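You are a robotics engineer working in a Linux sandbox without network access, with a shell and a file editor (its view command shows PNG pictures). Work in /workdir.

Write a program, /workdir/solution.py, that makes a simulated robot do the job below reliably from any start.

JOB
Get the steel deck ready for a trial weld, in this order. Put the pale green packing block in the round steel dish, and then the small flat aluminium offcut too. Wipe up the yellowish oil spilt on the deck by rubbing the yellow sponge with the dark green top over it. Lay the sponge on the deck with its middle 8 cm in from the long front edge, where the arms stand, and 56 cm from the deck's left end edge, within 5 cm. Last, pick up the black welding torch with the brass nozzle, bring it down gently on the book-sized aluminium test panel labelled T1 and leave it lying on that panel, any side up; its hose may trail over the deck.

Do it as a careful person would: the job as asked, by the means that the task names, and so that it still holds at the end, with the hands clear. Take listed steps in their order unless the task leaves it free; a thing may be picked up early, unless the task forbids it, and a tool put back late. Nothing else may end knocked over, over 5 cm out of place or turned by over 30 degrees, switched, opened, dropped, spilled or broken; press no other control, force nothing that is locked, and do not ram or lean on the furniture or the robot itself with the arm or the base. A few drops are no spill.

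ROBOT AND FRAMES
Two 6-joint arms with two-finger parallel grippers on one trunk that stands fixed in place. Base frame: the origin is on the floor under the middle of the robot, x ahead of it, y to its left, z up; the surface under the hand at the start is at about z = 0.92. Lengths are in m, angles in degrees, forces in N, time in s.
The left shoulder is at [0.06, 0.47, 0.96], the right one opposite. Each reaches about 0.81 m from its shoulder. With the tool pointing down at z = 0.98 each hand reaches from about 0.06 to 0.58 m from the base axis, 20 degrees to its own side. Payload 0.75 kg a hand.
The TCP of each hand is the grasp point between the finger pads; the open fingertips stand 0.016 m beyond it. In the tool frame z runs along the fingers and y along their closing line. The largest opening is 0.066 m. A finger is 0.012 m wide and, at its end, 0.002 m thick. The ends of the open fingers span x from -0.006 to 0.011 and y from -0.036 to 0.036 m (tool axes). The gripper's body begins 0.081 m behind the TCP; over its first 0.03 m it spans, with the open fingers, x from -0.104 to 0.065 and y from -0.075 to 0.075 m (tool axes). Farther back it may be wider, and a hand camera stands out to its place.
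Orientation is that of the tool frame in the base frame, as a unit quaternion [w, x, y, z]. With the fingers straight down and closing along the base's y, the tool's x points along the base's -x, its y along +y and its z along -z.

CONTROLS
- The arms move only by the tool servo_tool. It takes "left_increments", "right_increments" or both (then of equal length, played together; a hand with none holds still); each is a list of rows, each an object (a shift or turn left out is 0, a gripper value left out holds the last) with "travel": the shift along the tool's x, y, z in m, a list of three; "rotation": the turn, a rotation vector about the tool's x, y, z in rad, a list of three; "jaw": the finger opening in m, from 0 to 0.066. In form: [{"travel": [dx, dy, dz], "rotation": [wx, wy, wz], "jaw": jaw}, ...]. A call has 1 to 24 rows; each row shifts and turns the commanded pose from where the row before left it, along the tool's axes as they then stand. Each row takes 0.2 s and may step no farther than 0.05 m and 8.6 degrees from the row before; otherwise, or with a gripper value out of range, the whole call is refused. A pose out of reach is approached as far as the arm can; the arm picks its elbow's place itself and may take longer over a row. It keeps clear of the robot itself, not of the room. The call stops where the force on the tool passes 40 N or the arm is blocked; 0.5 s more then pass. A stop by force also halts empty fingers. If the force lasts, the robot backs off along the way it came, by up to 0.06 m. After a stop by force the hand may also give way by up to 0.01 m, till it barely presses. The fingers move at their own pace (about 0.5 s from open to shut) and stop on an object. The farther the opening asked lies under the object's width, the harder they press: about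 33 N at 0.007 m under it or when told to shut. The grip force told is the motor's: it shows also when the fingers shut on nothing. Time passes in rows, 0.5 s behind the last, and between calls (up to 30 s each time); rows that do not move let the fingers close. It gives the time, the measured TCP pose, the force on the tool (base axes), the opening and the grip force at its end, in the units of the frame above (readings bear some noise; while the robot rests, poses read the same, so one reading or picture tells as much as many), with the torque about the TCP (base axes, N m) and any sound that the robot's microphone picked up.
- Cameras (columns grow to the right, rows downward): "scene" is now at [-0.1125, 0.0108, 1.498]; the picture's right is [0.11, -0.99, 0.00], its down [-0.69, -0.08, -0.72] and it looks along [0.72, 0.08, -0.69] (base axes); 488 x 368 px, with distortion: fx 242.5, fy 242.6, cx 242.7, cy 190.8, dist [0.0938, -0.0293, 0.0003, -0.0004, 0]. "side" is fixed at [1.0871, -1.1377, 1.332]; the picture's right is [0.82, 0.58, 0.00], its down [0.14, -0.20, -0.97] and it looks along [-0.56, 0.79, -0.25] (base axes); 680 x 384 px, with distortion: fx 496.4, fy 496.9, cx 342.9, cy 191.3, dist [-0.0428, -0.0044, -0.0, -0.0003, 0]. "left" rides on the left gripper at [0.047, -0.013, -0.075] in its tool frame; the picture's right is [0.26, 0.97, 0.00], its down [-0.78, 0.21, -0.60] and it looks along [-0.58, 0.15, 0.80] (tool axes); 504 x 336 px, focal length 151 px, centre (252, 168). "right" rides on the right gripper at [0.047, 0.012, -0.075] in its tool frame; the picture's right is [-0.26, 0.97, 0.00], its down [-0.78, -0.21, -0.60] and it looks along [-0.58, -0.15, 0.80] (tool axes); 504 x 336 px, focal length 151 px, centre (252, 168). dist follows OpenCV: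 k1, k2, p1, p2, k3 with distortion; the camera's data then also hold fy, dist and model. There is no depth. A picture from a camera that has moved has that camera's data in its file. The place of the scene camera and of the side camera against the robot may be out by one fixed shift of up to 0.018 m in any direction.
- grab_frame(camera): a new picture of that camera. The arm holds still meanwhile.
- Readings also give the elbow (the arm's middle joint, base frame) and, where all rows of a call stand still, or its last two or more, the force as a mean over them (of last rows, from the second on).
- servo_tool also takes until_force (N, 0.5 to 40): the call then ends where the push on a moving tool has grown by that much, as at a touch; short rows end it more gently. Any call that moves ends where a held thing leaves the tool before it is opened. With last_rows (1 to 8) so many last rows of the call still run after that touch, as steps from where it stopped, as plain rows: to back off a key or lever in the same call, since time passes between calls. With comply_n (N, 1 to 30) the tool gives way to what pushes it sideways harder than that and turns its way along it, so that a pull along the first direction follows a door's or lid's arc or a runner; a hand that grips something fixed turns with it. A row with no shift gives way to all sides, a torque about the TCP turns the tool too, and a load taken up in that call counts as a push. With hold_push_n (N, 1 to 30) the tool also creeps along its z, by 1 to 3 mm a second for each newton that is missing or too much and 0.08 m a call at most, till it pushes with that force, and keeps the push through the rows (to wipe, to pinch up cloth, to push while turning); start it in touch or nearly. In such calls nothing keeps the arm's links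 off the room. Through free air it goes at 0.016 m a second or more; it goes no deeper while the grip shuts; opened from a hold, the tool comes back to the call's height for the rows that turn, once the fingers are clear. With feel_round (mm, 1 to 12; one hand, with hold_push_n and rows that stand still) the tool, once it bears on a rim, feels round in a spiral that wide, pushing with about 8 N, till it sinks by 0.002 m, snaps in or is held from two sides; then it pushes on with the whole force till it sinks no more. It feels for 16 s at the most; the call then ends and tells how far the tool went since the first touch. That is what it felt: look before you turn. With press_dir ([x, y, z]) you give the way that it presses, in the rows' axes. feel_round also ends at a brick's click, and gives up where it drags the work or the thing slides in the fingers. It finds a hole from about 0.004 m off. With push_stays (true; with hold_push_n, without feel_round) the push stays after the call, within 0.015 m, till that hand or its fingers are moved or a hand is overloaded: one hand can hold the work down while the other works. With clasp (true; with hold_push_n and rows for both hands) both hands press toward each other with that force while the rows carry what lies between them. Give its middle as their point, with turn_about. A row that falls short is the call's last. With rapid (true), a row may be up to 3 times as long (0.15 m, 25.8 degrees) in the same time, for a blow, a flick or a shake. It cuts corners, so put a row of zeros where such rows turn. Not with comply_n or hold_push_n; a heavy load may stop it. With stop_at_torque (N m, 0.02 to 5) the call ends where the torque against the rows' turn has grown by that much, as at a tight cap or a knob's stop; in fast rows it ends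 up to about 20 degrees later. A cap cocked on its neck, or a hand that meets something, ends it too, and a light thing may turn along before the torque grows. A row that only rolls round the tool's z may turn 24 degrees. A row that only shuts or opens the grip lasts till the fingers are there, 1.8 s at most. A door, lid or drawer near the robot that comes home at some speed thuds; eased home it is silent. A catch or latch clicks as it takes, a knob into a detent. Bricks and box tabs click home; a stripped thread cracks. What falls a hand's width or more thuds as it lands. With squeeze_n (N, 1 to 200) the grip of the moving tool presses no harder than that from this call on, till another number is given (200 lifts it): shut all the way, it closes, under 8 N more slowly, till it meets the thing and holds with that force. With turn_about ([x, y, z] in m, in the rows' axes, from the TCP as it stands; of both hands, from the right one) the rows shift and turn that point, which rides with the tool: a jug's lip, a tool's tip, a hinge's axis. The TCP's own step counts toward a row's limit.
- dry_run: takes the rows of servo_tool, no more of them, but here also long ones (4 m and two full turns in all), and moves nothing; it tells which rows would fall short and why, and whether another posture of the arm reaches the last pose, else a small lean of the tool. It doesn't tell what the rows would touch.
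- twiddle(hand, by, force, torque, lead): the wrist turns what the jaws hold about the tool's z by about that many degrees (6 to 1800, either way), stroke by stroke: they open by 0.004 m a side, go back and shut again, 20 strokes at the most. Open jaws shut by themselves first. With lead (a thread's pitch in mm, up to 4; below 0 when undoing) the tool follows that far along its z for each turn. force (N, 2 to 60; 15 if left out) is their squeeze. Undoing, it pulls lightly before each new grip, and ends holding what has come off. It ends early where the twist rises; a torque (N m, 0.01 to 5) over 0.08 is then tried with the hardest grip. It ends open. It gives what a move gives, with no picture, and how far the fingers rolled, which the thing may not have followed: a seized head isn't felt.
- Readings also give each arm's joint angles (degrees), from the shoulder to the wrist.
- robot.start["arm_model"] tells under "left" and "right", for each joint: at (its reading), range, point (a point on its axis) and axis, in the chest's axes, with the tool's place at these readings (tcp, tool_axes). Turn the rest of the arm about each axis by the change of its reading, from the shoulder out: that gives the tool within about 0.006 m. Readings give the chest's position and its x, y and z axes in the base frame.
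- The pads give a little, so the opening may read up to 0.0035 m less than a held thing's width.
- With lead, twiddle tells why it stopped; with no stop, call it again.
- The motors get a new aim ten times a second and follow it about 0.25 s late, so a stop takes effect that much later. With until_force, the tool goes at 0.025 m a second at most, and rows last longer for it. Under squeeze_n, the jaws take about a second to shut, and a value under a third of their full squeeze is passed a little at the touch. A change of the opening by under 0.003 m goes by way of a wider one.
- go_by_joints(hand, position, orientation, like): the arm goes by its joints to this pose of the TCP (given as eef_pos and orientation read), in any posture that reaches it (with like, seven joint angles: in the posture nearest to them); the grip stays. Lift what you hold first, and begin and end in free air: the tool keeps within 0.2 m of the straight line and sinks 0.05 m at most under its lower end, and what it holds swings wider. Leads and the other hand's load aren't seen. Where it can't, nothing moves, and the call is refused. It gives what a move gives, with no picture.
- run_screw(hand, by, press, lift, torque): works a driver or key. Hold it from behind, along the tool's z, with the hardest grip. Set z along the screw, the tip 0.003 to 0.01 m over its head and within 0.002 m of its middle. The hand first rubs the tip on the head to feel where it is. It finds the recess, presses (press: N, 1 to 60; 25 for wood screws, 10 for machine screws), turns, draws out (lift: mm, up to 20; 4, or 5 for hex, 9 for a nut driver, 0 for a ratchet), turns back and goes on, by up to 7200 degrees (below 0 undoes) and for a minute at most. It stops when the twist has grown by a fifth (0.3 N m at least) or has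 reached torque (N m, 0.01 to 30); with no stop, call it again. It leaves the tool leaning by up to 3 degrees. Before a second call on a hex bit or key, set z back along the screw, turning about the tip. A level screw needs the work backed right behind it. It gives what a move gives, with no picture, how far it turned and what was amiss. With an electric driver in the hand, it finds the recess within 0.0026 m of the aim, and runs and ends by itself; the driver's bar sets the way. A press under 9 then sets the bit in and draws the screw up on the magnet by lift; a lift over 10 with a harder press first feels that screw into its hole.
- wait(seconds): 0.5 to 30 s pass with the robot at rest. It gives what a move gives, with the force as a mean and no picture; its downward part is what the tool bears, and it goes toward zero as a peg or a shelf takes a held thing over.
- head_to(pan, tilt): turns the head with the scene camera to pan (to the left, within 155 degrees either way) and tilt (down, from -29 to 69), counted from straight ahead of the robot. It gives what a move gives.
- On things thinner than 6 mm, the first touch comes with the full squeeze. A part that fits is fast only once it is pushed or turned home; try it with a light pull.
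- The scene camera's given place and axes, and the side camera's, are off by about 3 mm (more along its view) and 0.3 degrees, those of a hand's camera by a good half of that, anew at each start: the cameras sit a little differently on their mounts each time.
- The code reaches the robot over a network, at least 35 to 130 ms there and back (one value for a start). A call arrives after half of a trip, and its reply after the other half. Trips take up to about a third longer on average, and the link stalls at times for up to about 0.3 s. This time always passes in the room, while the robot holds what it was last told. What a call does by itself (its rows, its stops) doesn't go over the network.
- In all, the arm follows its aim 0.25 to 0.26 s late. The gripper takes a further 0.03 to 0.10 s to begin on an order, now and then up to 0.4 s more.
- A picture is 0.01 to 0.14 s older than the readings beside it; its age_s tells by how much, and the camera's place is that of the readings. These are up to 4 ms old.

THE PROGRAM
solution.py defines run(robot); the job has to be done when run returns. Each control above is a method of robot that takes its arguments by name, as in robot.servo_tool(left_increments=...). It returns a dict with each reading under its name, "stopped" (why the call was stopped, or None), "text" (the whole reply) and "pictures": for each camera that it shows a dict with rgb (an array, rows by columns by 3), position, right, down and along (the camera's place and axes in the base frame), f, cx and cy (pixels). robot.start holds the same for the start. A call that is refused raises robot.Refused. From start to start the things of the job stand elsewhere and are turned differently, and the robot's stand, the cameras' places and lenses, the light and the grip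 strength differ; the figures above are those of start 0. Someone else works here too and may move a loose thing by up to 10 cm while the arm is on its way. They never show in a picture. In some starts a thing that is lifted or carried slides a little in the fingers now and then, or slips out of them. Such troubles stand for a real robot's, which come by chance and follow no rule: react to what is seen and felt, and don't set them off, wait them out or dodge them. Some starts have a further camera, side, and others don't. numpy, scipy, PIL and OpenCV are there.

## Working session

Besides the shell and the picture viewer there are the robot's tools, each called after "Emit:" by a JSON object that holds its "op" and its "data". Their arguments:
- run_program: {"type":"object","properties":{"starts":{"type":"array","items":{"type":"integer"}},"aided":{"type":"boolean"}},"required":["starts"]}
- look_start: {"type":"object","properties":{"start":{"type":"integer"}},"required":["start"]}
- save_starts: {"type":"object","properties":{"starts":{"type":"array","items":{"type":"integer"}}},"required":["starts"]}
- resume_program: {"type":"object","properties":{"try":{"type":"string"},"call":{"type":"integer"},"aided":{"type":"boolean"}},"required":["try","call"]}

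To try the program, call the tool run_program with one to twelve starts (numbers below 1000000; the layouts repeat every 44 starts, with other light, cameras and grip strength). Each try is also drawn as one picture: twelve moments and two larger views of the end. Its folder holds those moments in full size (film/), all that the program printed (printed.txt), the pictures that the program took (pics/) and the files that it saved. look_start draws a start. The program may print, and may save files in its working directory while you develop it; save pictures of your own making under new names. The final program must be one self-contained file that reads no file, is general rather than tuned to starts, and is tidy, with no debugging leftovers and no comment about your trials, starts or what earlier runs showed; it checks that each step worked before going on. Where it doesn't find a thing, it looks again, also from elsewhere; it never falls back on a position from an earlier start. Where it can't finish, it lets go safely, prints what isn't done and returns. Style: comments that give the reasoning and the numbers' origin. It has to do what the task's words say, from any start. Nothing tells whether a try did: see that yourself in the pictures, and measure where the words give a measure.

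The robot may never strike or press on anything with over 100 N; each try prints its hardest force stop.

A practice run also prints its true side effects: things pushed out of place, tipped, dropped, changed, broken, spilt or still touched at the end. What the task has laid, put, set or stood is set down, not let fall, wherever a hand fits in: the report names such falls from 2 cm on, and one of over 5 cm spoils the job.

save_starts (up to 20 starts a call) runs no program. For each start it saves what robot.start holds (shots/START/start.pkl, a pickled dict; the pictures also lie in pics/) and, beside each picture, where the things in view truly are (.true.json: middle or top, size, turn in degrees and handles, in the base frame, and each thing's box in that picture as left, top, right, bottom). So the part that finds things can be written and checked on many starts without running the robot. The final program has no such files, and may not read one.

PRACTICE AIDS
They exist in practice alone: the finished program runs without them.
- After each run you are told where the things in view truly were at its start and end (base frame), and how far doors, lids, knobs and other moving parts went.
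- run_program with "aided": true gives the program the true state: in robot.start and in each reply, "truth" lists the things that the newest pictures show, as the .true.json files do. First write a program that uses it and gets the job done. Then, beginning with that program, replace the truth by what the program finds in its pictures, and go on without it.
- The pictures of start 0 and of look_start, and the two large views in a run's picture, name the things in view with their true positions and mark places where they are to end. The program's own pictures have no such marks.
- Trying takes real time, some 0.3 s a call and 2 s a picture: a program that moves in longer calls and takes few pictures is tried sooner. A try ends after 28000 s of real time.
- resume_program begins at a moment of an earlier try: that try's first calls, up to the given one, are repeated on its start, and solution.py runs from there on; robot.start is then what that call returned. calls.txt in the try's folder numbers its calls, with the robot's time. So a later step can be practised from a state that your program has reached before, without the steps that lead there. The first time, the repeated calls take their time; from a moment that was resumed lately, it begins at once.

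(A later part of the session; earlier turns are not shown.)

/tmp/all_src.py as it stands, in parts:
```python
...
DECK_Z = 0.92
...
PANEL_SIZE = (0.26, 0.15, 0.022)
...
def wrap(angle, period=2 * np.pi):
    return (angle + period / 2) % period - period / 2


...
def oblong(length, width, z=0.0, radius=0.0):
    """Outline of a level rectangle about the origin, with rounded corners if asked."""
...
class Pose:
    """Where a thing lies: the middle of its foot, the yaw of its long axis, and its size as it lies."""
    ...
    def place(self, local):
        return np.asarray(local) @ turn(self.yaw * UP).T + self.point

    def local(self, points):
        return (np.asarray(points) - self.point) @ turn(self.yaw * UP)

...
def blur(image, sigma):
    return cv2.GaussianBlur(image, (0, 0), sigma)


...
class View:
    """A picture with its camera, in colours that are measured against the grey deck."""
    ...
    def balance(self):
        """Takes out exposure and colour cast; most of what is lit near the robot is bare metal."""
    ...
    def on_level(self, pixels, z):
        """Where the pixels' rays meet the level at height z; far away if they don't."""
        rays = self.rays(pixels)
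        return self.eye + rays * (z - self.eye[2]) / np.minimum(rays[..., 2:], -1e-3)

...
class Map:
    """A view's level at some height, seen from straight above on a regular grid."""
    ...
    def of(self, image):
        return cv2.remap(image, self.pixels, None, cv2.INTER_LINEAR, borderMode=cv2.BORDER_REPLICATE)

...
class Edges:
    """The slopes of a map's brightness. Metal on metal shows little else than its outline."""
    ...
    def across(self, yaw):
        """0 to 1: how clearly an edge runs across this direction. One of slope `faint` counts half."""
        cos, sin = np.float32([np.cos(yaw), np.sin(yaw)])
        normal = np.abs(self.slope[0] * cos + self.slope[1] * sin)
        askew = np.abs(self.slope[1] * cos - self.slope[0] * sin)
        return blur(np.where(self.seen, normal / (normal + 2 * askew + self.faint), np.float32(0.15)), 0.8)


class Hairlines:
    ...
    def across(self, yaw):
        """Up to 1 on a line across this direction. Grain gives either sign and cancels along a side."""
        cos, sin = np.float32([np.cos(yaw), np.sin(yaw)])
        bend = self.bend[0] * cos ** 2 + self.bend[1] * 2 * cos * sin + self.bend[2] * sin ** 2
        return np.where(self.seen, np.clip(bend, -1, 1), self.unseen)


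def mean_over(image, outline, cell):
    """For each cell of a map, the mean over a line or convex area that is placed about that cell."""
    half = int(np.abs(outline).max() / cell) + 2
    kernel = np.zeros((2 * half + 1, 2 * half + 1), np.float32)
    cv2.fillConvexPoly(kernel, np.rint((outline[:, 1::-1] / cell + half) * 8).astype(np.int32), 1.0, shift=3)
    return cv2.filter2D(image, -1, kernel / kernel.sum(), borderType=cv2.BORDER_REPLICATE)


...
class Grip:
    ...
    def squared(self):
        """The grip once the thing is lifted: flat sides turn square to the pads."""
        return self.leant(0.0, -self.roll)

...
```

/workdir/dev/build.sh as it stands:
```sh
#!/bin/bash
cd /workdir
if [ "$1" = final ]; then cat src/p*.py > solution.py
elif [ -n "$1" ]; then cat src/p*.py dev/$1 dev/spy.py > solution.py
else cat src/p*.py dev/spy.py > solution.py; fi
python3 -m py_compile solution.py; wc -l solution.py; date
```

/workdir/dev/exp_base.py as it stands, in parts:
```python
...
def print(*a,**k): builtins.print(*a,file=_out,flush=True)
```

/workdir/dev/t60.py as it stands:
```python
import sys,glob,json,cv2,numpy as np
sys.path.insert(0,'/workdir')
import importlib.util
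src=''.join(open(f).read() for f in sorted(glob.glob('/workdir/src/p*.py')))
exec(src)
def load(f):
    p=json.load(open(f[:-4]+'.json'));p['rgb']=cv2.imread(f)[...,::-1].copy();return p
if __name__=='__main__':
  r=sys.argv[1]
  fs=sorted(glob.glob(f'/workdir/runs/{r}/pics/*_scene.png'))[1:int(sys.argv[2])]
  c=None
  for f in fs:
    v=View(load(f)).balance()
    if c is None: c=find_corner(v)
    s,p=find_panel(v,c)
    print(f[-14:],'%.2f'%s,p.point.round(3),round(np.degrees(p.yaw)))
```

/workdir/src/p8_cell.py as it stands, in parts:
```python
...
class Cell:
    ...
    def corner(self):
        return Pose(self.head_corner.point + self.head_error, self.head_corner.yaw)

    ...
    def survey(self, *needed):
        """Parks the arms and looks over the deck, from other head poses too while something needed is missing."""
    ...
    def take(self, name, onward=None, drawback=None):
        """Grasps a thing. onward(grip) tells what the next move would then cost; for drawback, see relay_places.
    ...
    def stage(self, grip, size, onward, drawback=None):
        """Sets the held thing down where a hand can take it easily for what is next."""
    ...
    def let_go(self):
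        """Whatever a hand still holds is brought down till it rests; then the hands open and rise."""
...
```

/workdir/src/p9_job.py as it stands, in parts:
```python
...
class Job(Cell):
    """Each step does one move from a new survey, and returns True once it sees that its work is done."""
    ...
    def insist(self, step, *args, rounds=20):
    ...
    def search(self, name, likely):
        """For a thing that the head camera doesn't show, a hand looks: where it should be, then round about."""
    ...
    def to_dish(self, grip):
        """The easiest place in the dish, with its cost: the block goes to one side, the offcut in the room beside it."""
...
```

```bash
cd /workdir/dev && cat > t63.py <<'E'
from t60 import *
import pickle
from multiprocessing import Pool
D=pickle.load(open('/tmp/panels.pkl','rb'))
def maps(view,corner,burnt=None,over=0.0,thr=0.3,polar=False):
    level = Map(view, corner.place((0.21, -0.8, PANEL_SIZE[2])), (0.33, 0.62), 0.003)
    edges = Edges(view, level, 0.012)
    bright = np.clip((edges.light - 0.5) / 0.65, 0, 1)
    plain=np.where(level.seen & (edges.light > 0.5), bright, np.float32(0.7))
    white=level.of(blur(view.rgb.min(2),0.7))>248
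    if burnt is not None: plain=np.where(white&level.seen,np.float32(1),plain)
    size=PANEL_SIZE
    for yaw in np.radians(np.arange(-90, 90, 3)):
        frame = Pose(np.zeros(3), yaw)
        corners = frame.place(oblong(*size[:2]))
        raw=[edges.across(yaw + np.pi / 2), edges.across(yaw)]
        ims=raw if burnt is None else [np.where(white,np.maximum(r,burnt),r) for r in raw]
        sides = []
        for i in range(4):
            image, start, end = ims[i % 2], corners[i], corners[(i + 1) % 4]
            sides.append(mean_over(image, np.array([start, end]), level.cell))
            if over:
                past = np.outer((0.3, 1.0), end - start) * over / size[i%2]
                beyond = np.maximum(mean_over(raw[i%2], end + past, level.cell), mean_over(raw[i%2], start - past, level.cell))
                sides[-1] -= np.minimum(np.maximum(beyond - thr, 0.0),np.maximum(sides[-1]-0.3,0))
        sides = [cv2.dilate(side, np.ones((3, 3))) for side in sides]
        score = np.prod(np.maximum(sides, 0.0) + np.float32(0.05), axis=0) ** 0.25
        score *= mean_over(plain, 0.85 * corners, level.cell)
        yield yaw,score,level
def ev(a):
    (name,p,c,t,ty),gain,kw=a
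    p=dict(p);p['rgb']=np.clip(p['rgb']*gain,0,255)
    v=View(p).balance();T=F=0;E=None
    for yaw,sc,level in maps(v,Pose(*c),**kw):
        d=np.linalg.norm(level.points[...,:2]-t[:2],axis=-1)
        ok=(d<0.04)&(abs(wrap(yaw-np.radians(ty),np.pi))<0.2)
        if ok.any() and sc[ok].max()>T: T=sc[ok].max();E=d[ok][sc[ok].argmax()]
        F=max(F,sc[(d>0.055)|(abs(wrap(yaw-np.radians(ty),np.pi))>0.3)].max())
    return name,T,F,E
if __name__=='__main__':
  cv2.setNumThreads(1)
  with Pool(2) as P:
    for kw in eval(sys.argv[1]):
      for gain in eval(sys.argv[2]):
        R=P.map(ev,[(d,gain,kw) for d in D[::int(sys.argv[3])]])
        R.sort(key=lambda r:r[1]/r[2])
        T=np.array([r[1] for r in R]);F=np.array([r[2] for r in R])
        print(kw,gain,'wrong',(T<F).sum(),'T',np.percentile(T,[0,5,50]).round(2),'F',np.percentile(F,[50,95,100]).round(2),'E',np.percentile([r[3] for r in R],[50,95,100]).round(3),[f'{r[0]} {r[1]:.2f}/{r[2]:.2f}' for r in R[:5]],flush=True)
E
time python3 t63.py "[{},dict(burnt=0.35),dict(burnt=0.35,over=0.06)]" "[1.0,1.2]" 2
```

```text
{} 1.0 wrong 0 T [0.4  0.63 0.72] F [0.45 0.49 0.52] E [0.011 0.019 0.027] ['1002:009 0.40/0.39', '16:009 0.44/0.40', '105:009 0.65/0.48', '172:009 0.70/0.50', '147:009 0.63/0.46']
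{} 1.2 wrong 38 T [0.21 0.26 0.41] F [0.42 0.48 0.5 ] E [0.011 0.032 0.039] ['147:009 0.24/0.44', '87:008 0.28/0.48', '75:009 0.26/0.44', '131:051 0.28/0.47', '145:009 0.26/0.42']
{'burnt': 0.35} 1.0 wrong 0 T [0.57 0.64 0.72] F [0.47 0.52 0.54] E [0.011 0.019 0.027] ['1002:009 0.57/0.54', '16:009 0.58/0.47', '105:009 0.65/0.51', '172:009 0.70/0.53', '118:009 0.70/0.54']
{'burnt': 0.35} 1.2 wrong 3 T [0.5  0.51 0.58] F [0.5  0.56 0.59] E [0.01  0.019 0.027] ['105:009 0.54/0.56', '131:051 0.58/0.59', '16:009 0.50/0.50', '1002:009 0.55/0.54', '172:009 0.55/0.55']
{'burnt': 0.35, 'over': 0.06} 1.0 wrong 0 T [0.49 0.58 0.7 ] F [0.44 0.48 0.53] E [0.011 0.02  0.027] ['1002:009 0.54/0.53', '87:008 0.49/0.44', '131:051 0.54/0.46', '16:009 0.58/0.46', '172:009 0.70/0.52']
{'burnt': 0.35, 'over': 0.06} 1.2 wrong 3 T [0.48 0.5  0.56] F [0.47 0.52 0.53] E [0.009 0.018 0.027] ['1002:009 0.52/0.53', '87:008 0.48/0.48', '131:051 0.51/0.51', '105:009 0.54/0.53', '172:009 0.55/0.53']
real	7m51.501s
user	14m0.712s
sys	0m2.626s
```

```bash
cd /workdir/dev && cat > t64.py <<'E'
from t60 import *
import pickle
from multiprocessing import Pool
D=pickle.load(open('/tmp/panels.pkl','rb'))
hard=['1002:009','16:009','105:009','172:009','147:009','87:008','75:009','131:051','145:009','118:009']
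D=[d for d in D if d[0] in hard]+[d for d in D if d[0].startswith('1002') and d[0] not in hard]
def maps(view,corner,burnt=0.35,band=0.0,w=0.25,lo=0.5,span=0.65):
    level = Map(view, corner.place((0.21, -0.8, PANEL_SIZE[2])), (0.33, 0.62), 0.003)
    edges = Edges(view, level, 0.012)
    bright = np.clip((edges.light - lo) / span, 0, 1)
    plain=np.where(level.seen & (edges.light > 0.5), bright, np.float32(0.7))
    white=level.of(blur(view.rgb.min(2),0.7))>248
    plain=np.where(white&level.seen,np.float32(1),plain)
    rim=np.abs(corner.local(view.on_level(level.pixels,DECK_Z))[...,0]-0.008)<band
    size=PANEL_SIZE
    for yaw in np.radians(np.arange(-90, 90, 3)):
        frame = Pose(np.zeros(3), yaw)
        corners = frame.place(oblong(*size[:2]))
        raw=[edges.across(yaw + np.pi / 2), edges.across(yaw)]
        ims=[np.where(white,np.maximum(r,burnt),r) for r in raw]
        ims=[np.where(rim,np.minimum(r,burnt),r) for r in ims]
        sides = [cv2.dilate(mean_over(ims[i%2], np.array([corners[i], corners[(i + 1) % 4]]), level.cell), np.ones((3, 3)))+0.05 for i in range(4)]
        score = (sides[0]*sides[2])**w*(sides[1]*sides[3])**(0.5-w)
        score *= mean_over(plain, 0.85 * corners, level.cell)
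        yield yaw,score,level
def ev(a):
    (name,p,c,t,ty),gain,kw=a
    p=dict(p);p['rgb']=np.clip(p['rgb']*gain,0,255)
    v=View(p).balance();T=F=0;E=None;d=None
    for yaw,sc,level in maps(v,Pose(*c),**kw):
        if d is None: d=np.linalg.norm(level.points[...,:2]-t[:2],axis=-1)
        ok=(d<0.04)&(abs(wrap(yaw-np.radians(ty),np.pi))<0.2)
        if ok.any() and sc[ok].max()>T: T=sc[ok].max();E=d[ok][sc[ok].argmax()]
        bad=sc*((d>0.055)|(abs(wrap(yaw-np.radians(ty),np.pi))>0.3))
        if bad.max()>F: F=bad.max();W=(level.points.reshape(-1,3)[bad.argmax()][:2]-t[:2]).round(2).tolist(),round(np.degrees(wrap(yaw-np.radians(ty),np.pi)))
    return name,T,F,E,W
if __name__=='__main__':
  cv2.setNumThreads(1)
  with Pool(2) as P:
    for kw in eval(sys.argv[1]):
      for gain in eval(sys.argv[2]):
        R=P.map(ev,[(d,gain,kw) for d in D])
        R.sort(key=lambda r:r[1]/r[2])
        T=np.array([r[1] for r in R]);F=np.array([r[2] for r in R])
        print(kw,gain,'wrong',(T<F).sum(),'T',np.percentile(T,[0,50]).round(2),'F',np.percentile(F,[50,100]).round(2),'E',np.percentile([r[3] for r in R],[50,100]).round(3),[f'{r[0]} {r[1]:.2f}/{r[2]:.2f} {r[4]}' for r in R[:3]],flush=True)
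E
time python3 t64.py "[dict(band=0.015),dict(band=0.015,w=0.32),dict(band=0.015,w=0.32,burnt=0.3)]" "[1.0,1.2]"
```

```text
{'band': 0.015} 1.0 wrong 0 T [0.56 0.59] F [0.47 0.53] E [0.011 0.016] ['1002:009 0.56/0.49 ([0.01, 0.15], 4)', '16:009 0.58/0.47 ([0.0, -0.06], 1)', '1002:454 0.57/0.46 ([0.36, -0.11], -56)']
{'band': 0.015} 1.2 wrong 1 T [0.5  0.54] F [0.5  0.56] E [0.01  0.027] ['105:009 0.54/0.56 ([0.07, 0.05], -87)', '172:009 0.55/0.55 ([0.05, 0.06], 89)', '16:009 0.50/0.48 ([0.05, -0.07], 88)']
{'band': 0.015, 'w': 0.32} 1.0 wrong 0 T [0.55 0.61] F [0.49 0.53] E [0.012 0.016] ['1002:009 0.55/0.49 ([0.05, -0.01], 1)', '87:008 0.57/0.49 ([0.06, 0.01], -1)', '1002:454 0.57/0.49 ([0.37, -0.12], -59)']
{'band': 0.015, 'w': 0.32} 1.2 wrong 2 T [0.51 0.54] F [0.5  0.56] E [0.01  0.016] ['105:009 0.54/0.56 ([0.07, 0.05], -87)', '1002:009 0.52/0.52 ([0.32, -0.36], -26)', '172:009 0.56/0.54 ([0.05, 0.06], 89)']
{'band': 0.015, 'w': 0.32, 'burnt': 0.3} 1.0 wrong 0 T [0.52 0.59] F [0.47 0.52] E [0.011 0.016] ['1002:454 0.55/0.49 ([0.37, -0.12], -59)', '1002:009 0.52/0.46 ([0.01, 0.15], 4)', '87:008 0.56/0.48 ([0.06, 0.01], -1)']
{'band': 0.015, 'w': 0.32, 'burnt': 0.3} 1.2 wrong 2 T [0.48 0.51] F [0.47 0.54] E [0.008 0.016] ['105:009 0.51/0.54 ([0.07, 0.05], -87)', '1002:009 0.49/0.49 ([0.32, -0.36], -26)', '172:009 0.53/0.52 ([0.05, 0.05], 89)']
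real	0m49.579s
user	1m30.138s
sys	0m0.495s
```

```bash
cd /workdir && sed -n '104,110p' runs/029_start173/calls.txt && cat > dev/e16.py <<'E'
# practice only: the block step alone
def run(robot):
    job=Job(robot)
    print(job.insist(job.put_in_dish,'block'))
    job.let_go()
E
dev/build.sh e16.py
```

```text
104 135.0 s servo_tool
105 136.9 s servo_tool
106 137.8 s go_by_joints
107 138.8 s head_to
108 138.9 s grab_frame
109 144.4 s servo_tool
110 145.4 s servo_tool
1865 solution.py
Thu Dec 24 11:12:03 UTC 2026
```

Emit:
{"op": "resume_program", "data": {"try": "029_start173", "call": 107, "aided": true}}

```text
start 173: the program ran to its end; ended at 184 s after 44 calls; force stops 0; side effects: sponge was laid on the spill, not wiped over it; packing block was let fall 5 cm into its place; picture: runs/030_start173/film.png
truly, at the start (base frame, m): packing block middle [0.346, -0.269, 0.95], turned 60.0 degrees; steel parts dish middle [0.301, 0.241, 0.941], turned -120.0 degrees; aluminium offcut middle [0.401, -0.174, 0.945], turned 60.0 degrees; sponge middle [0.476, 0.299, 0.936]; steel deck top [0.57, -0.15, 0.92], turned -90.0 degrees; welding torch middle [0.641, -0.292, 0.938], turned -90.0 degrees; aluminium test panel middle [0.359, -0.207, 0.931], turned 60.0 degrees; gas nozzle middle [0.541, -0.201, 0.93], turned -90.0 degrees; pliers middle [0.342, 0.449, 0.928], turned -90.0 degrees
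truly, at the end (base frame, m): packing block middle [0.316, 0.253, 0.942], turned 136.0 degrees; steel parts dish middle [0.301, 0.241, 0.941], turned -120.0 degrees; aluminium offcut middle [0.401, -0.174, 0.945], turned 60.0 degrees; sponge middle [0.476, 0.299, 0.936]; steel deck top [0.57, -0.15, 0.92], turned -90.0 degrees; welding torch middle [0.641, -0.292, 0.938], turned -90.0 degrees; aluminium test panel middle [0.359, -0.207, 0.931], turned 60.0 degrees; pliers middle [0.342, 0.449, 0.928], turned -90.0 degrees; scouring pad middle [0.66, 0.34, 0.925], turned -78.0 degrees; gas nozzle middle [0.541, -0.201, 0.93], turned -90.0 degrees
truly, parts that move: torch trigger slides from 0 (shut) to 5 (open) mm: -0 at the start, -0 to -0 on the way, -0 at the end
True
```

```bash
cd /workdir && cut -c1-170 runs/030_start173/out.txt | sed -n '8,75p'; cat > dev/e17.py <<'E'
# practice only: out of the dish, on to the deck, and back
def run(robot):
    job=Job(robot)
    job.survey('panel','dish')
    onward=lambda g: job.to_dish(g)[0]
    grip,_=job.take('block',onward)
    job.stage(grip.squared(),job.held_size,onward)
    print(job.insist(job.put_in_dish,'block'))
    job.let_go()
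E
dev/build.sh e17.py
```

```text
  #8 PIC 1 scene survey:panel
      oil [(686, [0.431, 0.045])]
   known panelP(0.360,-0.207,0.920,60 w150) dishP(0.301,0.247,0.920,0) blockP(0.304,0.234,0.934,154 w40) spongeP(0.480,0.306,0.920,145 w60) torchP(0.701,-0.316,0.920,-48 
   truth packing block[0.301, 0.228, 0.942]153.0 steel parts dish[0.301, 0.241, 0.941]-120.0 aluminium offcut[0.401, -0.174, 0.945]60.0 sponge[0.476, 0.299, 0.936] steel 
> take block .
  #9 150.6 l7  [0.3007, 0.2393, 1.0465] d[-3, 5, -4] t[0.9, 0.7] F[-9, 9, -6] e97 j-0,88 w=0.0659 g=0.1 
  #10 151.6 l2  [0.3034, 0.2349, 1.027] d[-1, 1, 2] t[0.3, 0.3] F[1, 0, 8] e100 j0,83 w=0.0659 g=0.0 
> sight left block
  #11 PIC 2 left sight:block
      find_block 0.87 P(0.300,0.230,0.920,157 w40) [1.4 1.1] -12.0
      find_block 0.90 P(0.299,0.228,0.942,-23 w40) [0.4 1.3] 9.2
      find_block 0.96 P(0.299,0.229,0.934,157 w40) [0.9 1.1] 1.5
< sight P(0.299,0.229,0.934,157 w40)
> grasp left G(block left p0 r0 o0) P(0.299,0.229,0.934,-23 w40)
  #12 152.8 l2  [0.2991, 0.2305, 1.0012] d[0, 2, 1] t[0.0, 0.2] F[2, -1, 7] e104 j0,78 w=0.0659 g=0.1 
  #13 153.6 l1  [0.2988, 0.2298, 0.9987] d[-1, 3, -1] t[0.2, 0.4] F[-1, 2, 4] e105 j0,78 w=0.0659 g=0.1 
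> sight left block
  #14 PIC 3 left sight:block
      find_block 0.86 P(0.300,0.230,0.920,-23 w40) [2.2 0.9] -12.5
      find_block 0.90 P(0.301,0.230,0.942,157 w40) [ 3. -0.] 8.9
      find_block 0.95 P(0.300,0.230,0.934,-23 w40) [2.7 0.4] 1.2
< sight P(0.300,0.230,0.934,-23 w40)
  #15 155.1 l3  [0.2991, 0.2293, 0.9786] d[-1, -1, 1] t[0.1, 0.1] F[1, -2, 6] e108 j-0,74 w=0.058 g=0.0 
  #16 155.9 l1  [0.299, 0.2301, 0.9662] d[-1, 0, 0] t[0.2, 0.1] F[0, -2, 8] e109 j-0,72 w=0.058 g=0.0 
  #17 156.7 l1  [0.299, 0.2306, 0.9604] d[-1, 1, 1] t[0.2, 0.1] F[1, -2, 6] e110 j-0,71 w=0.058 g=0.2 
  #18 157.5 l1  [0.2989, 0.2304, 0.9559] d[-1, 0, 0] t[0.2, 0.1] F[1, -1, 7] e111 j-0,70 w=0.058 g=0.0 
  #19 158.3 l1  [0.299, 0.231, 0.9517] d[-1, 1, 0] t[0.2, 0.1] F[1, -3, 7] e111 j-0,69 w=0.058 g=0.1 
  #20 159.1 l1  [0.2993, 0.2305, 0.9502] d[-1, 0, 2] t[0.1, 0.1] F[3, -4, 20] e111 j0,69 w=0.0576 g=0.1 
  #21 159.8 l1  [0.2993, 0.2307, 0.9502] d[-1, 1, -2] t[0.2, 0.2] F[0, -1, 8] e111 j0,69 w=0.0578 g=0.0 
  #22 162.0 l1 {'squeeze_n': 8} [0.2985, 0.2298, 0.9502] d[-2, 0, -2] t[-0.1, 0.2] F[2, -5, 9] e111 j0,69 w=0.0391 g=8.9 
  #23 162.8 l1  [0.2985, 0.2298, 0.9502] d[-2, 0, -2] t[-0.1, 0.2] F[2, -4, 9] e112 j0,69 w=0.0391 g=8.9 
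< take (G(block left p0 r0 o0),4.43)
> carry G(block left p0 r0 o0) P(0.311,0.259,0.934,-40 w40)
  #24 164.6 l6  [0.2989, 0.2316, 0.9941] d[-1, 2, -15] t[1.6, 1.7] F[0, 0, -10] e104 j0,79 w=0.0391 g=8.5 
  #25 165.6 l2  [0.2998, 0.2307, 1.0075] d[0, 1, -14] t[1.6, 1.7] F[0, -1, -10] e102 j0,82 w=0.0391 g=9.5 
  #26 166.8 l3  [0.3109, 0.2585, 1.006] d[0, -1, -9] t[1.3, 1.5] F[11, -10, 4] e105 j0,81 w=0.0391 g=9.3 
  #27 PIC 4 left put_in:block
> sight left dish
      find_dish 0.57 P(0.304,0.241,0.920,0)
< sight P(0.304,0.241,0.920,0)
> set_down G(block left p0 r0 o0) P(0.314,0.253,0.934,-40 w40)
  #28 168.3 l4  [0.3136, 0.2545, 0.977] d[0, 2, 1] t[0.2, 0.2] F[1, 0, 7] e109 j0,74 w=0.0391 g=9.0 
  #29 169.1 l1  [0.3142, 0.2539, 0.9646] d[0, 1, 1] t[0.2, 0.2] F[1, -1, 7] e111 j0,71 w=0.0391 g=8.7 
  #30 169.9 l1  [0.3142, 0.254, 0.9604] d[0, 1, 1] t[0.2, 0.2] F[3, -1, 6] e111 j0,70 w=0.0391 g=8.9 
  #31 170.7 l1  [0.314, 0.2538, 0.9562] d[0, 1, 1] t[0.2, 0.2] F[2, -1, 7] e112 j0,70 w=0.0391 g=8.5 
  #32 171.5 l1  [0.3141, 0.2539, 0.9525] d[0, 1, 1] t[0.2, 0.2] F[2, 0, 6] e112 j0,69 w=0.0391 g=8.4 
  #33 172.3 l1  [0.3141, 0.2541, 0.95] d[0, 1, 3] t[0.0, 0.1] F[6, -2, 17] e112 j0,68 w=0.0391 g=8.3 
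  #34 173.1 l1  [0.314, 0.2541, 0.95] d[0, 1, -1] t[0.0, 0.1] F[0, 2, 4] e113 j0,68 w=0.0391 g=8.3 
  #35 174.3 l1 {'squeeze_n': 200} [0.314, 0.2548, 0.95] d[0, 2, -1] t[0.3, 0.1] F[-4, 5, -1] e112 j-0,69 w=0.0431 g=0.1 
  #36 175.3 l1 {'squeeze_n': 200} [0.314, 0.2551, 0.9502] d[0, 2, -1] t[0.4, 0.2] F[-6, 6, -1] e112 j-0,69 w=0.0481 g=0.0 
  #37 176.9 l5  [0.3136, 0.2551, 0.9818] d[0, 2, -13] t[1.8, 1.8] F[0, 0, -9] e107 j-0,77 w=0.0481 g=0.1 
  #38 177.9 l2  [0.3132, 0.2554, 0.994] d[-1, 3, -13] t[1.8, 1.9] F[1, 0, -11] e105 j-0,79 w=0.0481 g=0.1 
  #39 179.1 l3  [0.3154, 0.2529, 1.0234] d[1, 1, -14] t[1.8, 1.8] F[0, 1, -9] e100 j-0,85 w=0.0481 g=0.1 
> sight left block
  #40 PIC 5 left sight:block
      find_block 0.85 P(0.318,0.257,0.920,-40 w40) [ 3.1 -0.8] -12.5
      find_block 0.88 P(0.320,0.258,0.942,140 w40) [ 4.  -2.3] 8.4
      find_block 0.94 P(0.319,0.258,0.934,140 w40) [ 3.6 -1.7] 0.8
< sight P(0.319,0.258,0.934,140 w40)
< put_in_dish True
> let_go
  #41 180.4 l1 {'squeeze_n': 200} [0.3151, 0.2527, 1.0266] d[0, 1, -11] t[1.4, 1.4] F[0, 0, -8] e100 j-0,85 w=0.0659 g=0.1 
  #42 181.9 l5  [0.3164, 0.2518, 1.0652] d[2, 0, -13] t[1.5, 1.7] F[-1, 1, -10] e92 j0,93 w=0.0659 g=0.1 
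  #43 182.9 l1  [0.3163, 0.2517, 1.066] d[2, 0, -12] t[1.5, 1.7] F[0, 0, -7] e92 j0,93 w=0.0401 g=0.0 
  #44 184.1 l3  [0.3161, 0.2515, 1.0991] d[0, 0, -9] t[1.0, 1.1] F[-5, 3, -10] e86 j0,98 w=0.0659 g=0.1 
calls 44 pics 6 cpu 5.8391
1869 solution.py
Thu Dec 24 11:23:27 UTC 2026
```

Emit:
{"op": "resume_program", "data": {"try": "029_start173", "call": 107, "aided": true}}

```text
start 173: the program ran to its end; ended at 231 s after 80 calls; force stops 0; side effects: sponge was laid on the spill, not wiped over it; packing block was let fall 5 cm into its place; picture: runs/031_start173/film.png
truly, at the start (base frame, m): packing block middle [0.346, -0.269, 0.95], turned 60.0 degrees; steel parts dish middle [0.301, 0.241, 0.941], turned -120.0 degrees; aluminium offcut middle [0.401, -0.174, 0.945], turned 60.0 degrees; sponge middle [0.476, 0.299, 0.936]; steel deck top [0.57, -0.15, 0.92], turned -90.0 degrees; welding torch middle [0.641, -0.292, 0.938], turned -90.0 degrees; aluminium test panel middle [0.359, -0.207, 0.931], turned 60.0 degrees; gas nozzle middle [0.541, -0.201, 0.93], turned -90.0 degrees; pliers middle [0.342, 0.449, 0.928], turned -90.0 degrees
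truly, at the end (base frame, m): packing block middle [0.315, 0.255, 0.942], turned 137.0 degrees; steel parts dish middle [0.301, 0.241, 0.941], turned -120.0 degrees; aluminium offcut middle [0.401, -0.174, 0.945], turned 60.0 degrees; sponge middle [0.476, 0.299, 0.936]; steel deck top [0.57, -0.15, 0.92], turned -90.0 degrees; welding torch middle [0.641, -0.292, 0.938], turned -90.0 degrees; aluminium test panel middle [0.359, -0.207, 0.931], turned 60.0 degrees; pliers middle [0.342, 0.449, 0.928], turned -90.0 degrees; scouring pad middle [0.66, 0.34, 0.925], turned -78.0 degrees; gas nozzle middle [0.541, -0.201, 0.93], turned -90.0 degrees
True
```

```bash
cd /workdir && cat > dev/t65.py <<'E'
import glob,re,sys
from collections import Counter
C=Counter();N=Counter()
for f in sorted(glob.glob('/workdir/runs/0[12]*/out.txt')):
    run=f.split('/')[-2]
    if int(run[:3])<int(sys.argv[1]) or int(run[:3]) in (23,24,25,26,27): continue
    L=open(f).read().split('\n');g=None;done=True
    for i,l in enumerate(L):
        m=re.match(r'> grasp \w+ G\((\w+) (\w+) p(\d+)',l) or re.match(r'> close_in \w+ G\((\w+) (\w+) p(\d+)',l)
        if m: g=m.groups();gi=i;N[g[0]]+=1;done=False
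        if l.startswith('<!') and 'lost its grip' in l and not done:
            done=True;C[g[0]]+=1
            ev=[x for x in L[gi:i] if re.match(r'  #\d+ [\d.]+ [lr]\d',x)]
            k=max(j for j,x in enumerate(ev) if 'squeeze_n' in x)
            print(run,g,l.split()[1],' | '.join('%s %s z%s w%s'%(x.split()[1],x.split()[2],re.search(r', ([\d.]+)\] d',x).group(1)[:5],re.search(r'w=([\d.]+)',x).group(1)[2:]) for x in ev[k:][-6:]))
print(C,N)
E
python3 dev/t65.py 15 | cut -c1-260
```

```text
016_start71 ('sponge', 'left', '5') set_down 231.6 l1 z0.951 w0354 | 232.8 l3 z0.966 w0351 | 234.4 l2 z0.978 w0375 | 235.9 l2 z0.978 w0329 | 237.2 l1 z0.973 w0362 | 239.0 l2 z0.967 w0354
016_start9 ('sponge', 'left', '20') close_in 37.1 l1 z0.943 w0352 | 37.9 l1 z0.943 w0352
017_start131 ('sponge', 'left', '40') carry 231.8 l3 z0.961 w0353 | 232.7 l2 z0.971 w0353 | 235.7 l12 z0.962 w0353 | 236.8 l2 z0.967 w0353 | 237.6 l1 z0.973 w0353 | 238.8 l13 z0.979 w0347
017_start90 ('block', 'right', '35') carry 28.2 r1 z0.953 w0392 | 29.0 r1 z0.953 w0392 | 30.8 r6 z0.987 w0392 | 31.9 r3 z1.009 w0392 | 37.4 r24 z1.013 w0392 | 40.2 r12 z0.996 w0286
017_start98 ('sponge', 'right', '35') carry 474.9 r1 z0.955 w0366 | 475.7 r1 z0.955 w0366 | 477.0 r3 z0.969 w0356 | 478.0 r2 z0.978 w035 | 480.4 r9 z0.977 w035
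018_start104 ('block', 'right', '20') carry 27.2 r1 z0.957 w0385 | 28.0 r1 z0.957 w0385 | 29.8 r4 z0.971 w0385 | 30.8 r2 z0.983 w0385 | 35.3 r17 z0.988 w0277
018_start104 ('block', 'left', '20') carry 170.7 l1 z0.939 w0389 | 171.4 l1 z0.939 w0389 | 173.4 l7 z0.980 w0389 | 174.5 l3 z1.009 w0389 | 178.3 l19 z1.010 w0274
018_start130 ('sponge', 'left', '40') carry 293.1 l3 z0.953 w0357 | 295.2 l8 z0.953 w0357 | 296.4 l3 z0.954 w0357 | 298.6 l8 z0.953 w0357 | 299.8 l3 z0.954 w0357 | 301.0 l3 z0.961 w0353
018_start75 ('sponge', 'left', '40') set_down 278.8 l1 z0.971 w0351 | 279.6 l1 z0.981 w0351 | 282.8 l13 z0.976 w0351 | 285.4 l10 z0.963 w0351 | 286.1 l1 z0.967 w0351 | 287.2 l3 z0.963 w0351
018_start75 ('sponge', 'right', '35') carry 327.5 r1 z0.954 w0359 | 328.2 r1 z0.954 w0359 | 329.4 r3 z0.966 w0353 | 330.6 r2 z0.978 w0355 | 332.1 r2 z0.979 w0334 | 334.2 r4 z0.987 w0344
018_start75 ('sponge', 'right', '35') carry 374.3 r1 z0.952 w0359 | 375.1 r1 z0.952 w0359 | 376.7 r3 z0.966 w0357 | 377.7 r2 z0.977 w0349 | 378.8 r3 z0.982 w0342
019_start104 ('block', 'right', '5') carry 306.1 r1 z0.962 w0389 | 307.0 r2 z0.967 w0389 | 307.8 r1 z0.974 w0389 | 310.0 r8 z0.978 w0389 | 312.2 r8 z0.964 w0383 | 313.2 r2 z0.972 w0382
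019_start47 ('block', 'right', '0') carry 23.7 r1 z0.958 w0389 | 24.7 r2 z0.966 w0389 | 25.7 r2 z0.975 w0389 | 27.8 r7 z0.979 w0389 | 28.5 r1 z0.979 w0389 | 31.0 r8 z0.978 w0274
019_start47 ('block', 'right', '0') carry 56.9 r1 z0.958 w0392 | 57.9 r1 z0.958 w0392 | 58.9 r2 z0.964 w0395
019_start47 ('block', 'right', '0') carry 106.4 r8 z0.975 w0389 | 108.7 r8 z0.980 w0389 | 110.9 r8 z0.977 w0389 | 111.8 r1 z0.977 w0389 | 112.6 r1 z0.985 w0389 | 114.5 r4 z0.991 w0232
020_start47 ('block', 'right', '0') carry 29.6 r7 z0.980 w0386 | 31.8 r8 z0.975 w0386 | 34.0 r8 z0.980 w0386 | 36.2 r8 z0.975 w0342 | 38.4 r8 z0.98 w0342 | 40.6 r8 z0.978 w0059
020_start47 ('block', 'right', '0') carry 69.9 r1 z0.958 w0389 | 70.7 r1 z0.958 w0389 | 71.8 r2 z0.965 w0389 | 72.9 r2 z0.974 w0286
020_start47 ('block', 'right', '0') carry 167.6 r8 z0.976 w0386 | 169.8 r8 z0.980 w0386 | 172.0 r8 z0.976 w0386 | 174.2 r8 z0.979 w0386 | 176.4 r8 z0.976 w0386 | 179.4 r8 z0.980 w0073
020_start47 ('block', 'right', '0') carry 265.4 r1 z0.958 w0384 | 266.2 r1 z0.958 w0381 | 267.8 r2 z0.967 w0316 | 269.1 r1 z0.976 w0
020_start47 ('block', 'right', '0') carry 360.5 r1 z0.962 w035 | 361.3 r1 z0.963 w035 | 363.0 r2 z0.974 w0
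020_start90 ('block', 'right', '0') carry 36.8 r8 z0.974 w0387 | 38.9 r8 z0.970 w0387 | 41.1 r8 z0.976 w0387 | 43.3 r8 z0.970 w0387 | 45.5 r8 z0.976 w0315 | 48.1 r8 z0.973 w0022
020_start90 ('block', 'right', '0') carry 78.3 r2 z0.965 w0385 | 79.3 r2 z0.973 w0385 | 80.7 r4 z0.974 w0385 | 82.9 r8 z0.979 w0385 | 85.1 r8 z0.971 w0385 | 87.7 r8 z0.980 w0213
020_start90 ('block', 'right', '0') carry 116.7 r1 z0.962 w0372 | 117.5 r1 z0.962 w0372 | 118.4 r2 z0.967 w0372 | 119.4 r2 z0.974 w0372 | 121.2 r5 z0.973 w0266
020_start90 ('block', 'right', '0') carry 206.0 r1 z0.958 w0381 | 206.8 r1 z0.958 w0381 | 208.3 r2 z0.968 w0308 | 209.6 r1 z0.974 w0
020_start90 ('block', 'right', '0') carry 236.9 r1 z0.958 w0381 | 237.7 r1 z0.958 w0381 | 239.2 r2 z0.967 w031 | 240.5 r1 z0.975 w0
020_start90 ('block', 'right', '0') carry 330.4 r1 z0.962 w035 | 331.2 r1 z0.962 w035 | 333.1 r2 z0.974 w0
021_start0 ('block', 'left', '30') carry 104.1 l1 z0.939 w0392 | 104.8 l1 z0.939 w0392 | 107.0 l8 z0.976 w0392 | 108.4 l4 z1.008 w0392 | 112.6 l18 z1.003 w0388 | 114.2 l1 z1.003 w06
021_start0 ('block', 'left', '0') carry 138.0 l1 z0.951 w0392 | 138.7 l1 z0.951 w0392 | 141.3 l6 z0.989 w0284
021_start0 ('offcut', 'left', '5') carry 280.2 l1 z0.938 w0228 | 282.2 l7 z0.993 w0228 | 283.2 l2 z0.996 w0228 | 284.1 l2 z1.007 w0228 | 286.9 l11 z0.998 w0228 | 288.3 l1 z0.998 w06
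021_start16 ('block', 'left', '10') carry 70.9 l1 z0.939 w0391 | 71.6 l1 z0.939 w0391 | 73.6 l7 z0.988 w0389 | 74.5 l2 z1.005 w0389 | 78.1 l15 z0.998 w0389 | 79.1 l1 z0.999 w06
021_start16 ('block', 'left', '15') carry 104.0 l1 z0.951 w0374 | 104.8 l1 z0.951 w0374 | 106.5 l6 z0.988 w0372 | 107.7 l3 z1.007 w0372 | 110.0 l9 z1.012 w0372 | 111.8 l1 z1.012 w0602
021_start16 ('offcut', 'left', '10') carry 275.4 l1 z0.939 w023 | 276.1 l1 z0.939 w023 | 278.1 l7 z0.987 w023 | 279.2 l3 z1.011 w023 | 282.4 l13 z0.997 w023 | 283.3 l1 z0.998 w06
021_start19 ('block', 'right', '40') carry 28.5 r1 z0.962 w0393 | 30.6 r5 z0.992 w0384 | 31.6 r2 z1.009 w0384 | 37.0 r24 z1.009 w0384 | 38.8 r6 z1.006 w0384 | 39.8 r1 z1.008 w0604
021_start19 ('block', 'left', '15') carry 71.3 l1 z0.939 w0372 | 72.1 l1 z0.939 w0372 | 74.3 l8 z0.983 w0372 | 75.6 l3 z1.007 w0372 | 78.4 l10 z1.001 w0372 | 79.3 l1 z1.001 w0601
021_start19 ('offcut', 'left', '5') carry 234.2 l1 z0.936 w0228 | 235.0 l1 z0.936 w0228 | 237.2 l8 z0.979 w0228 | 238.6 l4 z1.008 w0228 | 240.6 l7 z0.997 w0228 | 241.6 l1 z0.997 w0598
021_start3 ('block', 'left', '15') carry 65.9 l1 z0.941 w0387 | 68.0 l8 z0.982 w0385 | 69.2 l3 z1.008 w0385 | 71.2 l7 z0.991 w0385 | 71.9 l1 z0.996 w0385 | 72.9 l1 z0.997 w0596
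021_start3 ('block', 'left', '5') carry 100.0 l1 z0.952 w0387 | 100.8 l1 z0.952 w0387 | 102.5 l6 z0.994 w0385 | 103.5 l2 z1.008 w0385 | 105.0 l4 z1.007 w0385 | 105.9 l1 z1.007 w0596
021_start3 ('offcut', 'left', '20') carry 283.3 l1 z0.942 w0229 | 285.2 l7 z0.995 w0229 | 286.2 l2 z0.995 w0229 | 287.1 l2 z1.011 w0229 | 289.0 l6 z0.998 w0229 | 289.9 l1 z0.998 w0598
021_start4 ('block', 'right', '30') carry 25.0 r1 z0.960 w0385 | 25.8 r1 z0.960 w0385 | 27.4 r5 z0.996 w0385 | 28.3 r2 z1.009 w0385 | 32.5 r18 z1.008 w0385 | 34.9 r1 z1.008 w0603
021_start4 ('block', 'right', '30') carry 76.5 r1 z0.941 w0385 | 77.3 r1 z0.941 w0385 | 79.3 r7 z0.987 w0385 | 80.4 r3 z1.010 w0385 | 83.2 r11 z1.007 w0385 | 84.6 r1 z1.007 w0603
021_start4 ('offcut', 'left', '20') carry 238.8 l1 z0.940 w0229 | 239.5 l1 z0.940 w0229 | 241.5 l7 z0.987 w0229 | 242.6 l3 z1.011 w0229 | 244.4 l5 z0.993 w0229 | 245.3 l1 z0.993 w0599
021_start9 ('block', 'left', '0') carry 62.7 l1 z0.937 w0387 | 63.5 l1 z0.937 w0387 | 65.3 l8 z0.962 w027
021_start9 ('block', 'left', '0') carry 93.4 l1 z0.937 w0387 | 94.2 l1 z0.937 w0387 | 96.2 l7 z0.989 w0387 | 97.2 l2 z1.000 w0387 | 100.5 l14 z1.004 w0387 | 101.5 l1 z1.004 w0597
021_start9 ('block', 'left', '0') set_down 146.7 l1 z0.936 w0387 | 147.5 l1 z0.936 w0387 | 149.7 l8 z0.989 w0385 | 150.6 l2 z1.007 w0385 | 153.2 l10 z1.007 w0385 | 154.8 l4 z0.983 w0272
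021_start9 ('block', 'left', '15') carry 209.2 l1 z0.952 w0382 | 210.0 l1 z0.952 w0382 | 212.2 l6 z0.997 w0215
021_start9 ('block', 'left', '5') carry 253.4 l1 z0.951 w0382 | 254.3 l1 z0.951 w0382 | 255.8 l6 z0.969 w025
021_start9 ('offcut', 'left', '5') carry 416.8 l1 z0.937 w023 | 417.6 l1 z0.937 w023 | 419.8 l8 z0.98 w023 | 421.2 l4 z1.009 w023 | 425.4 l18 z1.006 w023 | 426.3 l1 z1.006 w06
022_start133 ('block', 'left', '0') carry 73.8 l1 z0.935 w0384 | 74.8 l1 z0.935 w0384 | 77.2 l8 z0.985 w021
022_start133 ('block', 'left', '0') carry 105.2 l1 z0.935 w0384 | 106.0 l1 z0.935 w0384 | 108.3 l8 z0.991 w0385 | 109.3 l2 z1.009 w0384 | 111.8 l13 z1.008 w0323
022_start139 ('sponge', 'left', '35') wipe 244.8 l1 z0.954 w0353 | 246.5 l3 z0.968 w0357 | 248.3 l2 z0.975 w0357 | 251.3 l2 z0.975 w035 | 253.9 l10 z0.973 w035 | 255.0 l3 z0.965 w035
022_start143 ('sponge', 'left', '35') carry 259.9 l1 z0.947 w0359 | 260.6 l1 z0.947 w0359 | 261.9 l3 z0.957 w0354 | 263.1 l2 z0.973 w0359 | 266.4 l3 z0.979 w0378
022_start145 ('block', 'right', '15') carry 28.6 r1 z0.959 w0389 | 29.4 r1 z0.959 w0389 | 31.1 r3 z0.974 w0389 | 32.7 r2 z0.987 w0288
022_start145 ('sponge', 'left', '35') carry 338.7 l3 z0.954 w0353 | 339.9 l3 z0.963 w0349 | 340.9 l2 z0.972 w0349 | 343.9 l12 z0.967 w0349 | 345.2 l2 z0.971 w0349 | 346.0 l1 z0.979 w0346
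022_start152 ('sponge', 'left', '35') wipe 165.6 l2 z0.975 w035 | 168.4 l2 z0.973 w035 | 170.9 l10 z0.988 w035 | 172.2 l3 z0.971 w035 | 172.9 l1 z0.968 w035 | 173.7 l1 z0.962 w0349
022_start153 ('block', 'left', '10') carry 71.4 l1 z0.942 w0382 | 72.2 l1 z0.942 w0382 | 74.5 l7 z0.987 w02
022_start153 ('sponge', 'left', '35') carry 329.1 l4 z0.955 w0349 | 329.8 l2 z0.957 w0349 | 332.5 l2 z0.962 w0349 | 333.3 l1 z0.966 w0347 | 336.5 l13 z0.972 w0349 | 340.2 l14 z0.980 w0346
022_start153 ('nozzle', 'right', '25') carry 464.9 r1 z0.938 w0202 | 465.7 r1 z0.938 w0202 | 467.8 r7 z0.976 w0
022_start154 ('sponge', 'left', '35') wipe 268.3 l4 z0.949 w0356 | 270.3 l7 z0.946 w0358 | 271.5 l3 z0.944 w0358 | 273.7 l7 z0.940 w0353 | 275.5 l4 z0.936 w0331 | 276.3 l8 z0.936 w0348
028_start133 ('block', 'left', '0') carry 73.1 l1 z0.935 w0385 | 74.0 l1 z0.935 w0385 | 76.3 l8 z0.984 w0189
028_start165 ('block', 'left', '5') carry 68.1 l1 z0.935 w0392 | 68.8 l1 z0.935 w0392 | 71.0 l8 z0.985 w0392 | 72.1 l3 z1.011 w0392 | 75.3 l15 z1.009 w0283
028_start165 ('nozzle', 'right', '25') carry 366.3 r1 z0.939 w0203 | 367.1 r1 z0.939 w0203 | 369.4 r6 z0.976 w0
Counter({'block': 39, 'sponge': 14, 'offcut': 6, 'nozzle': 2}) Counter({'block': 167, 'offcut': 99, 'sponge': 87, 'torch': 65, 'nozzle': 50})
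```

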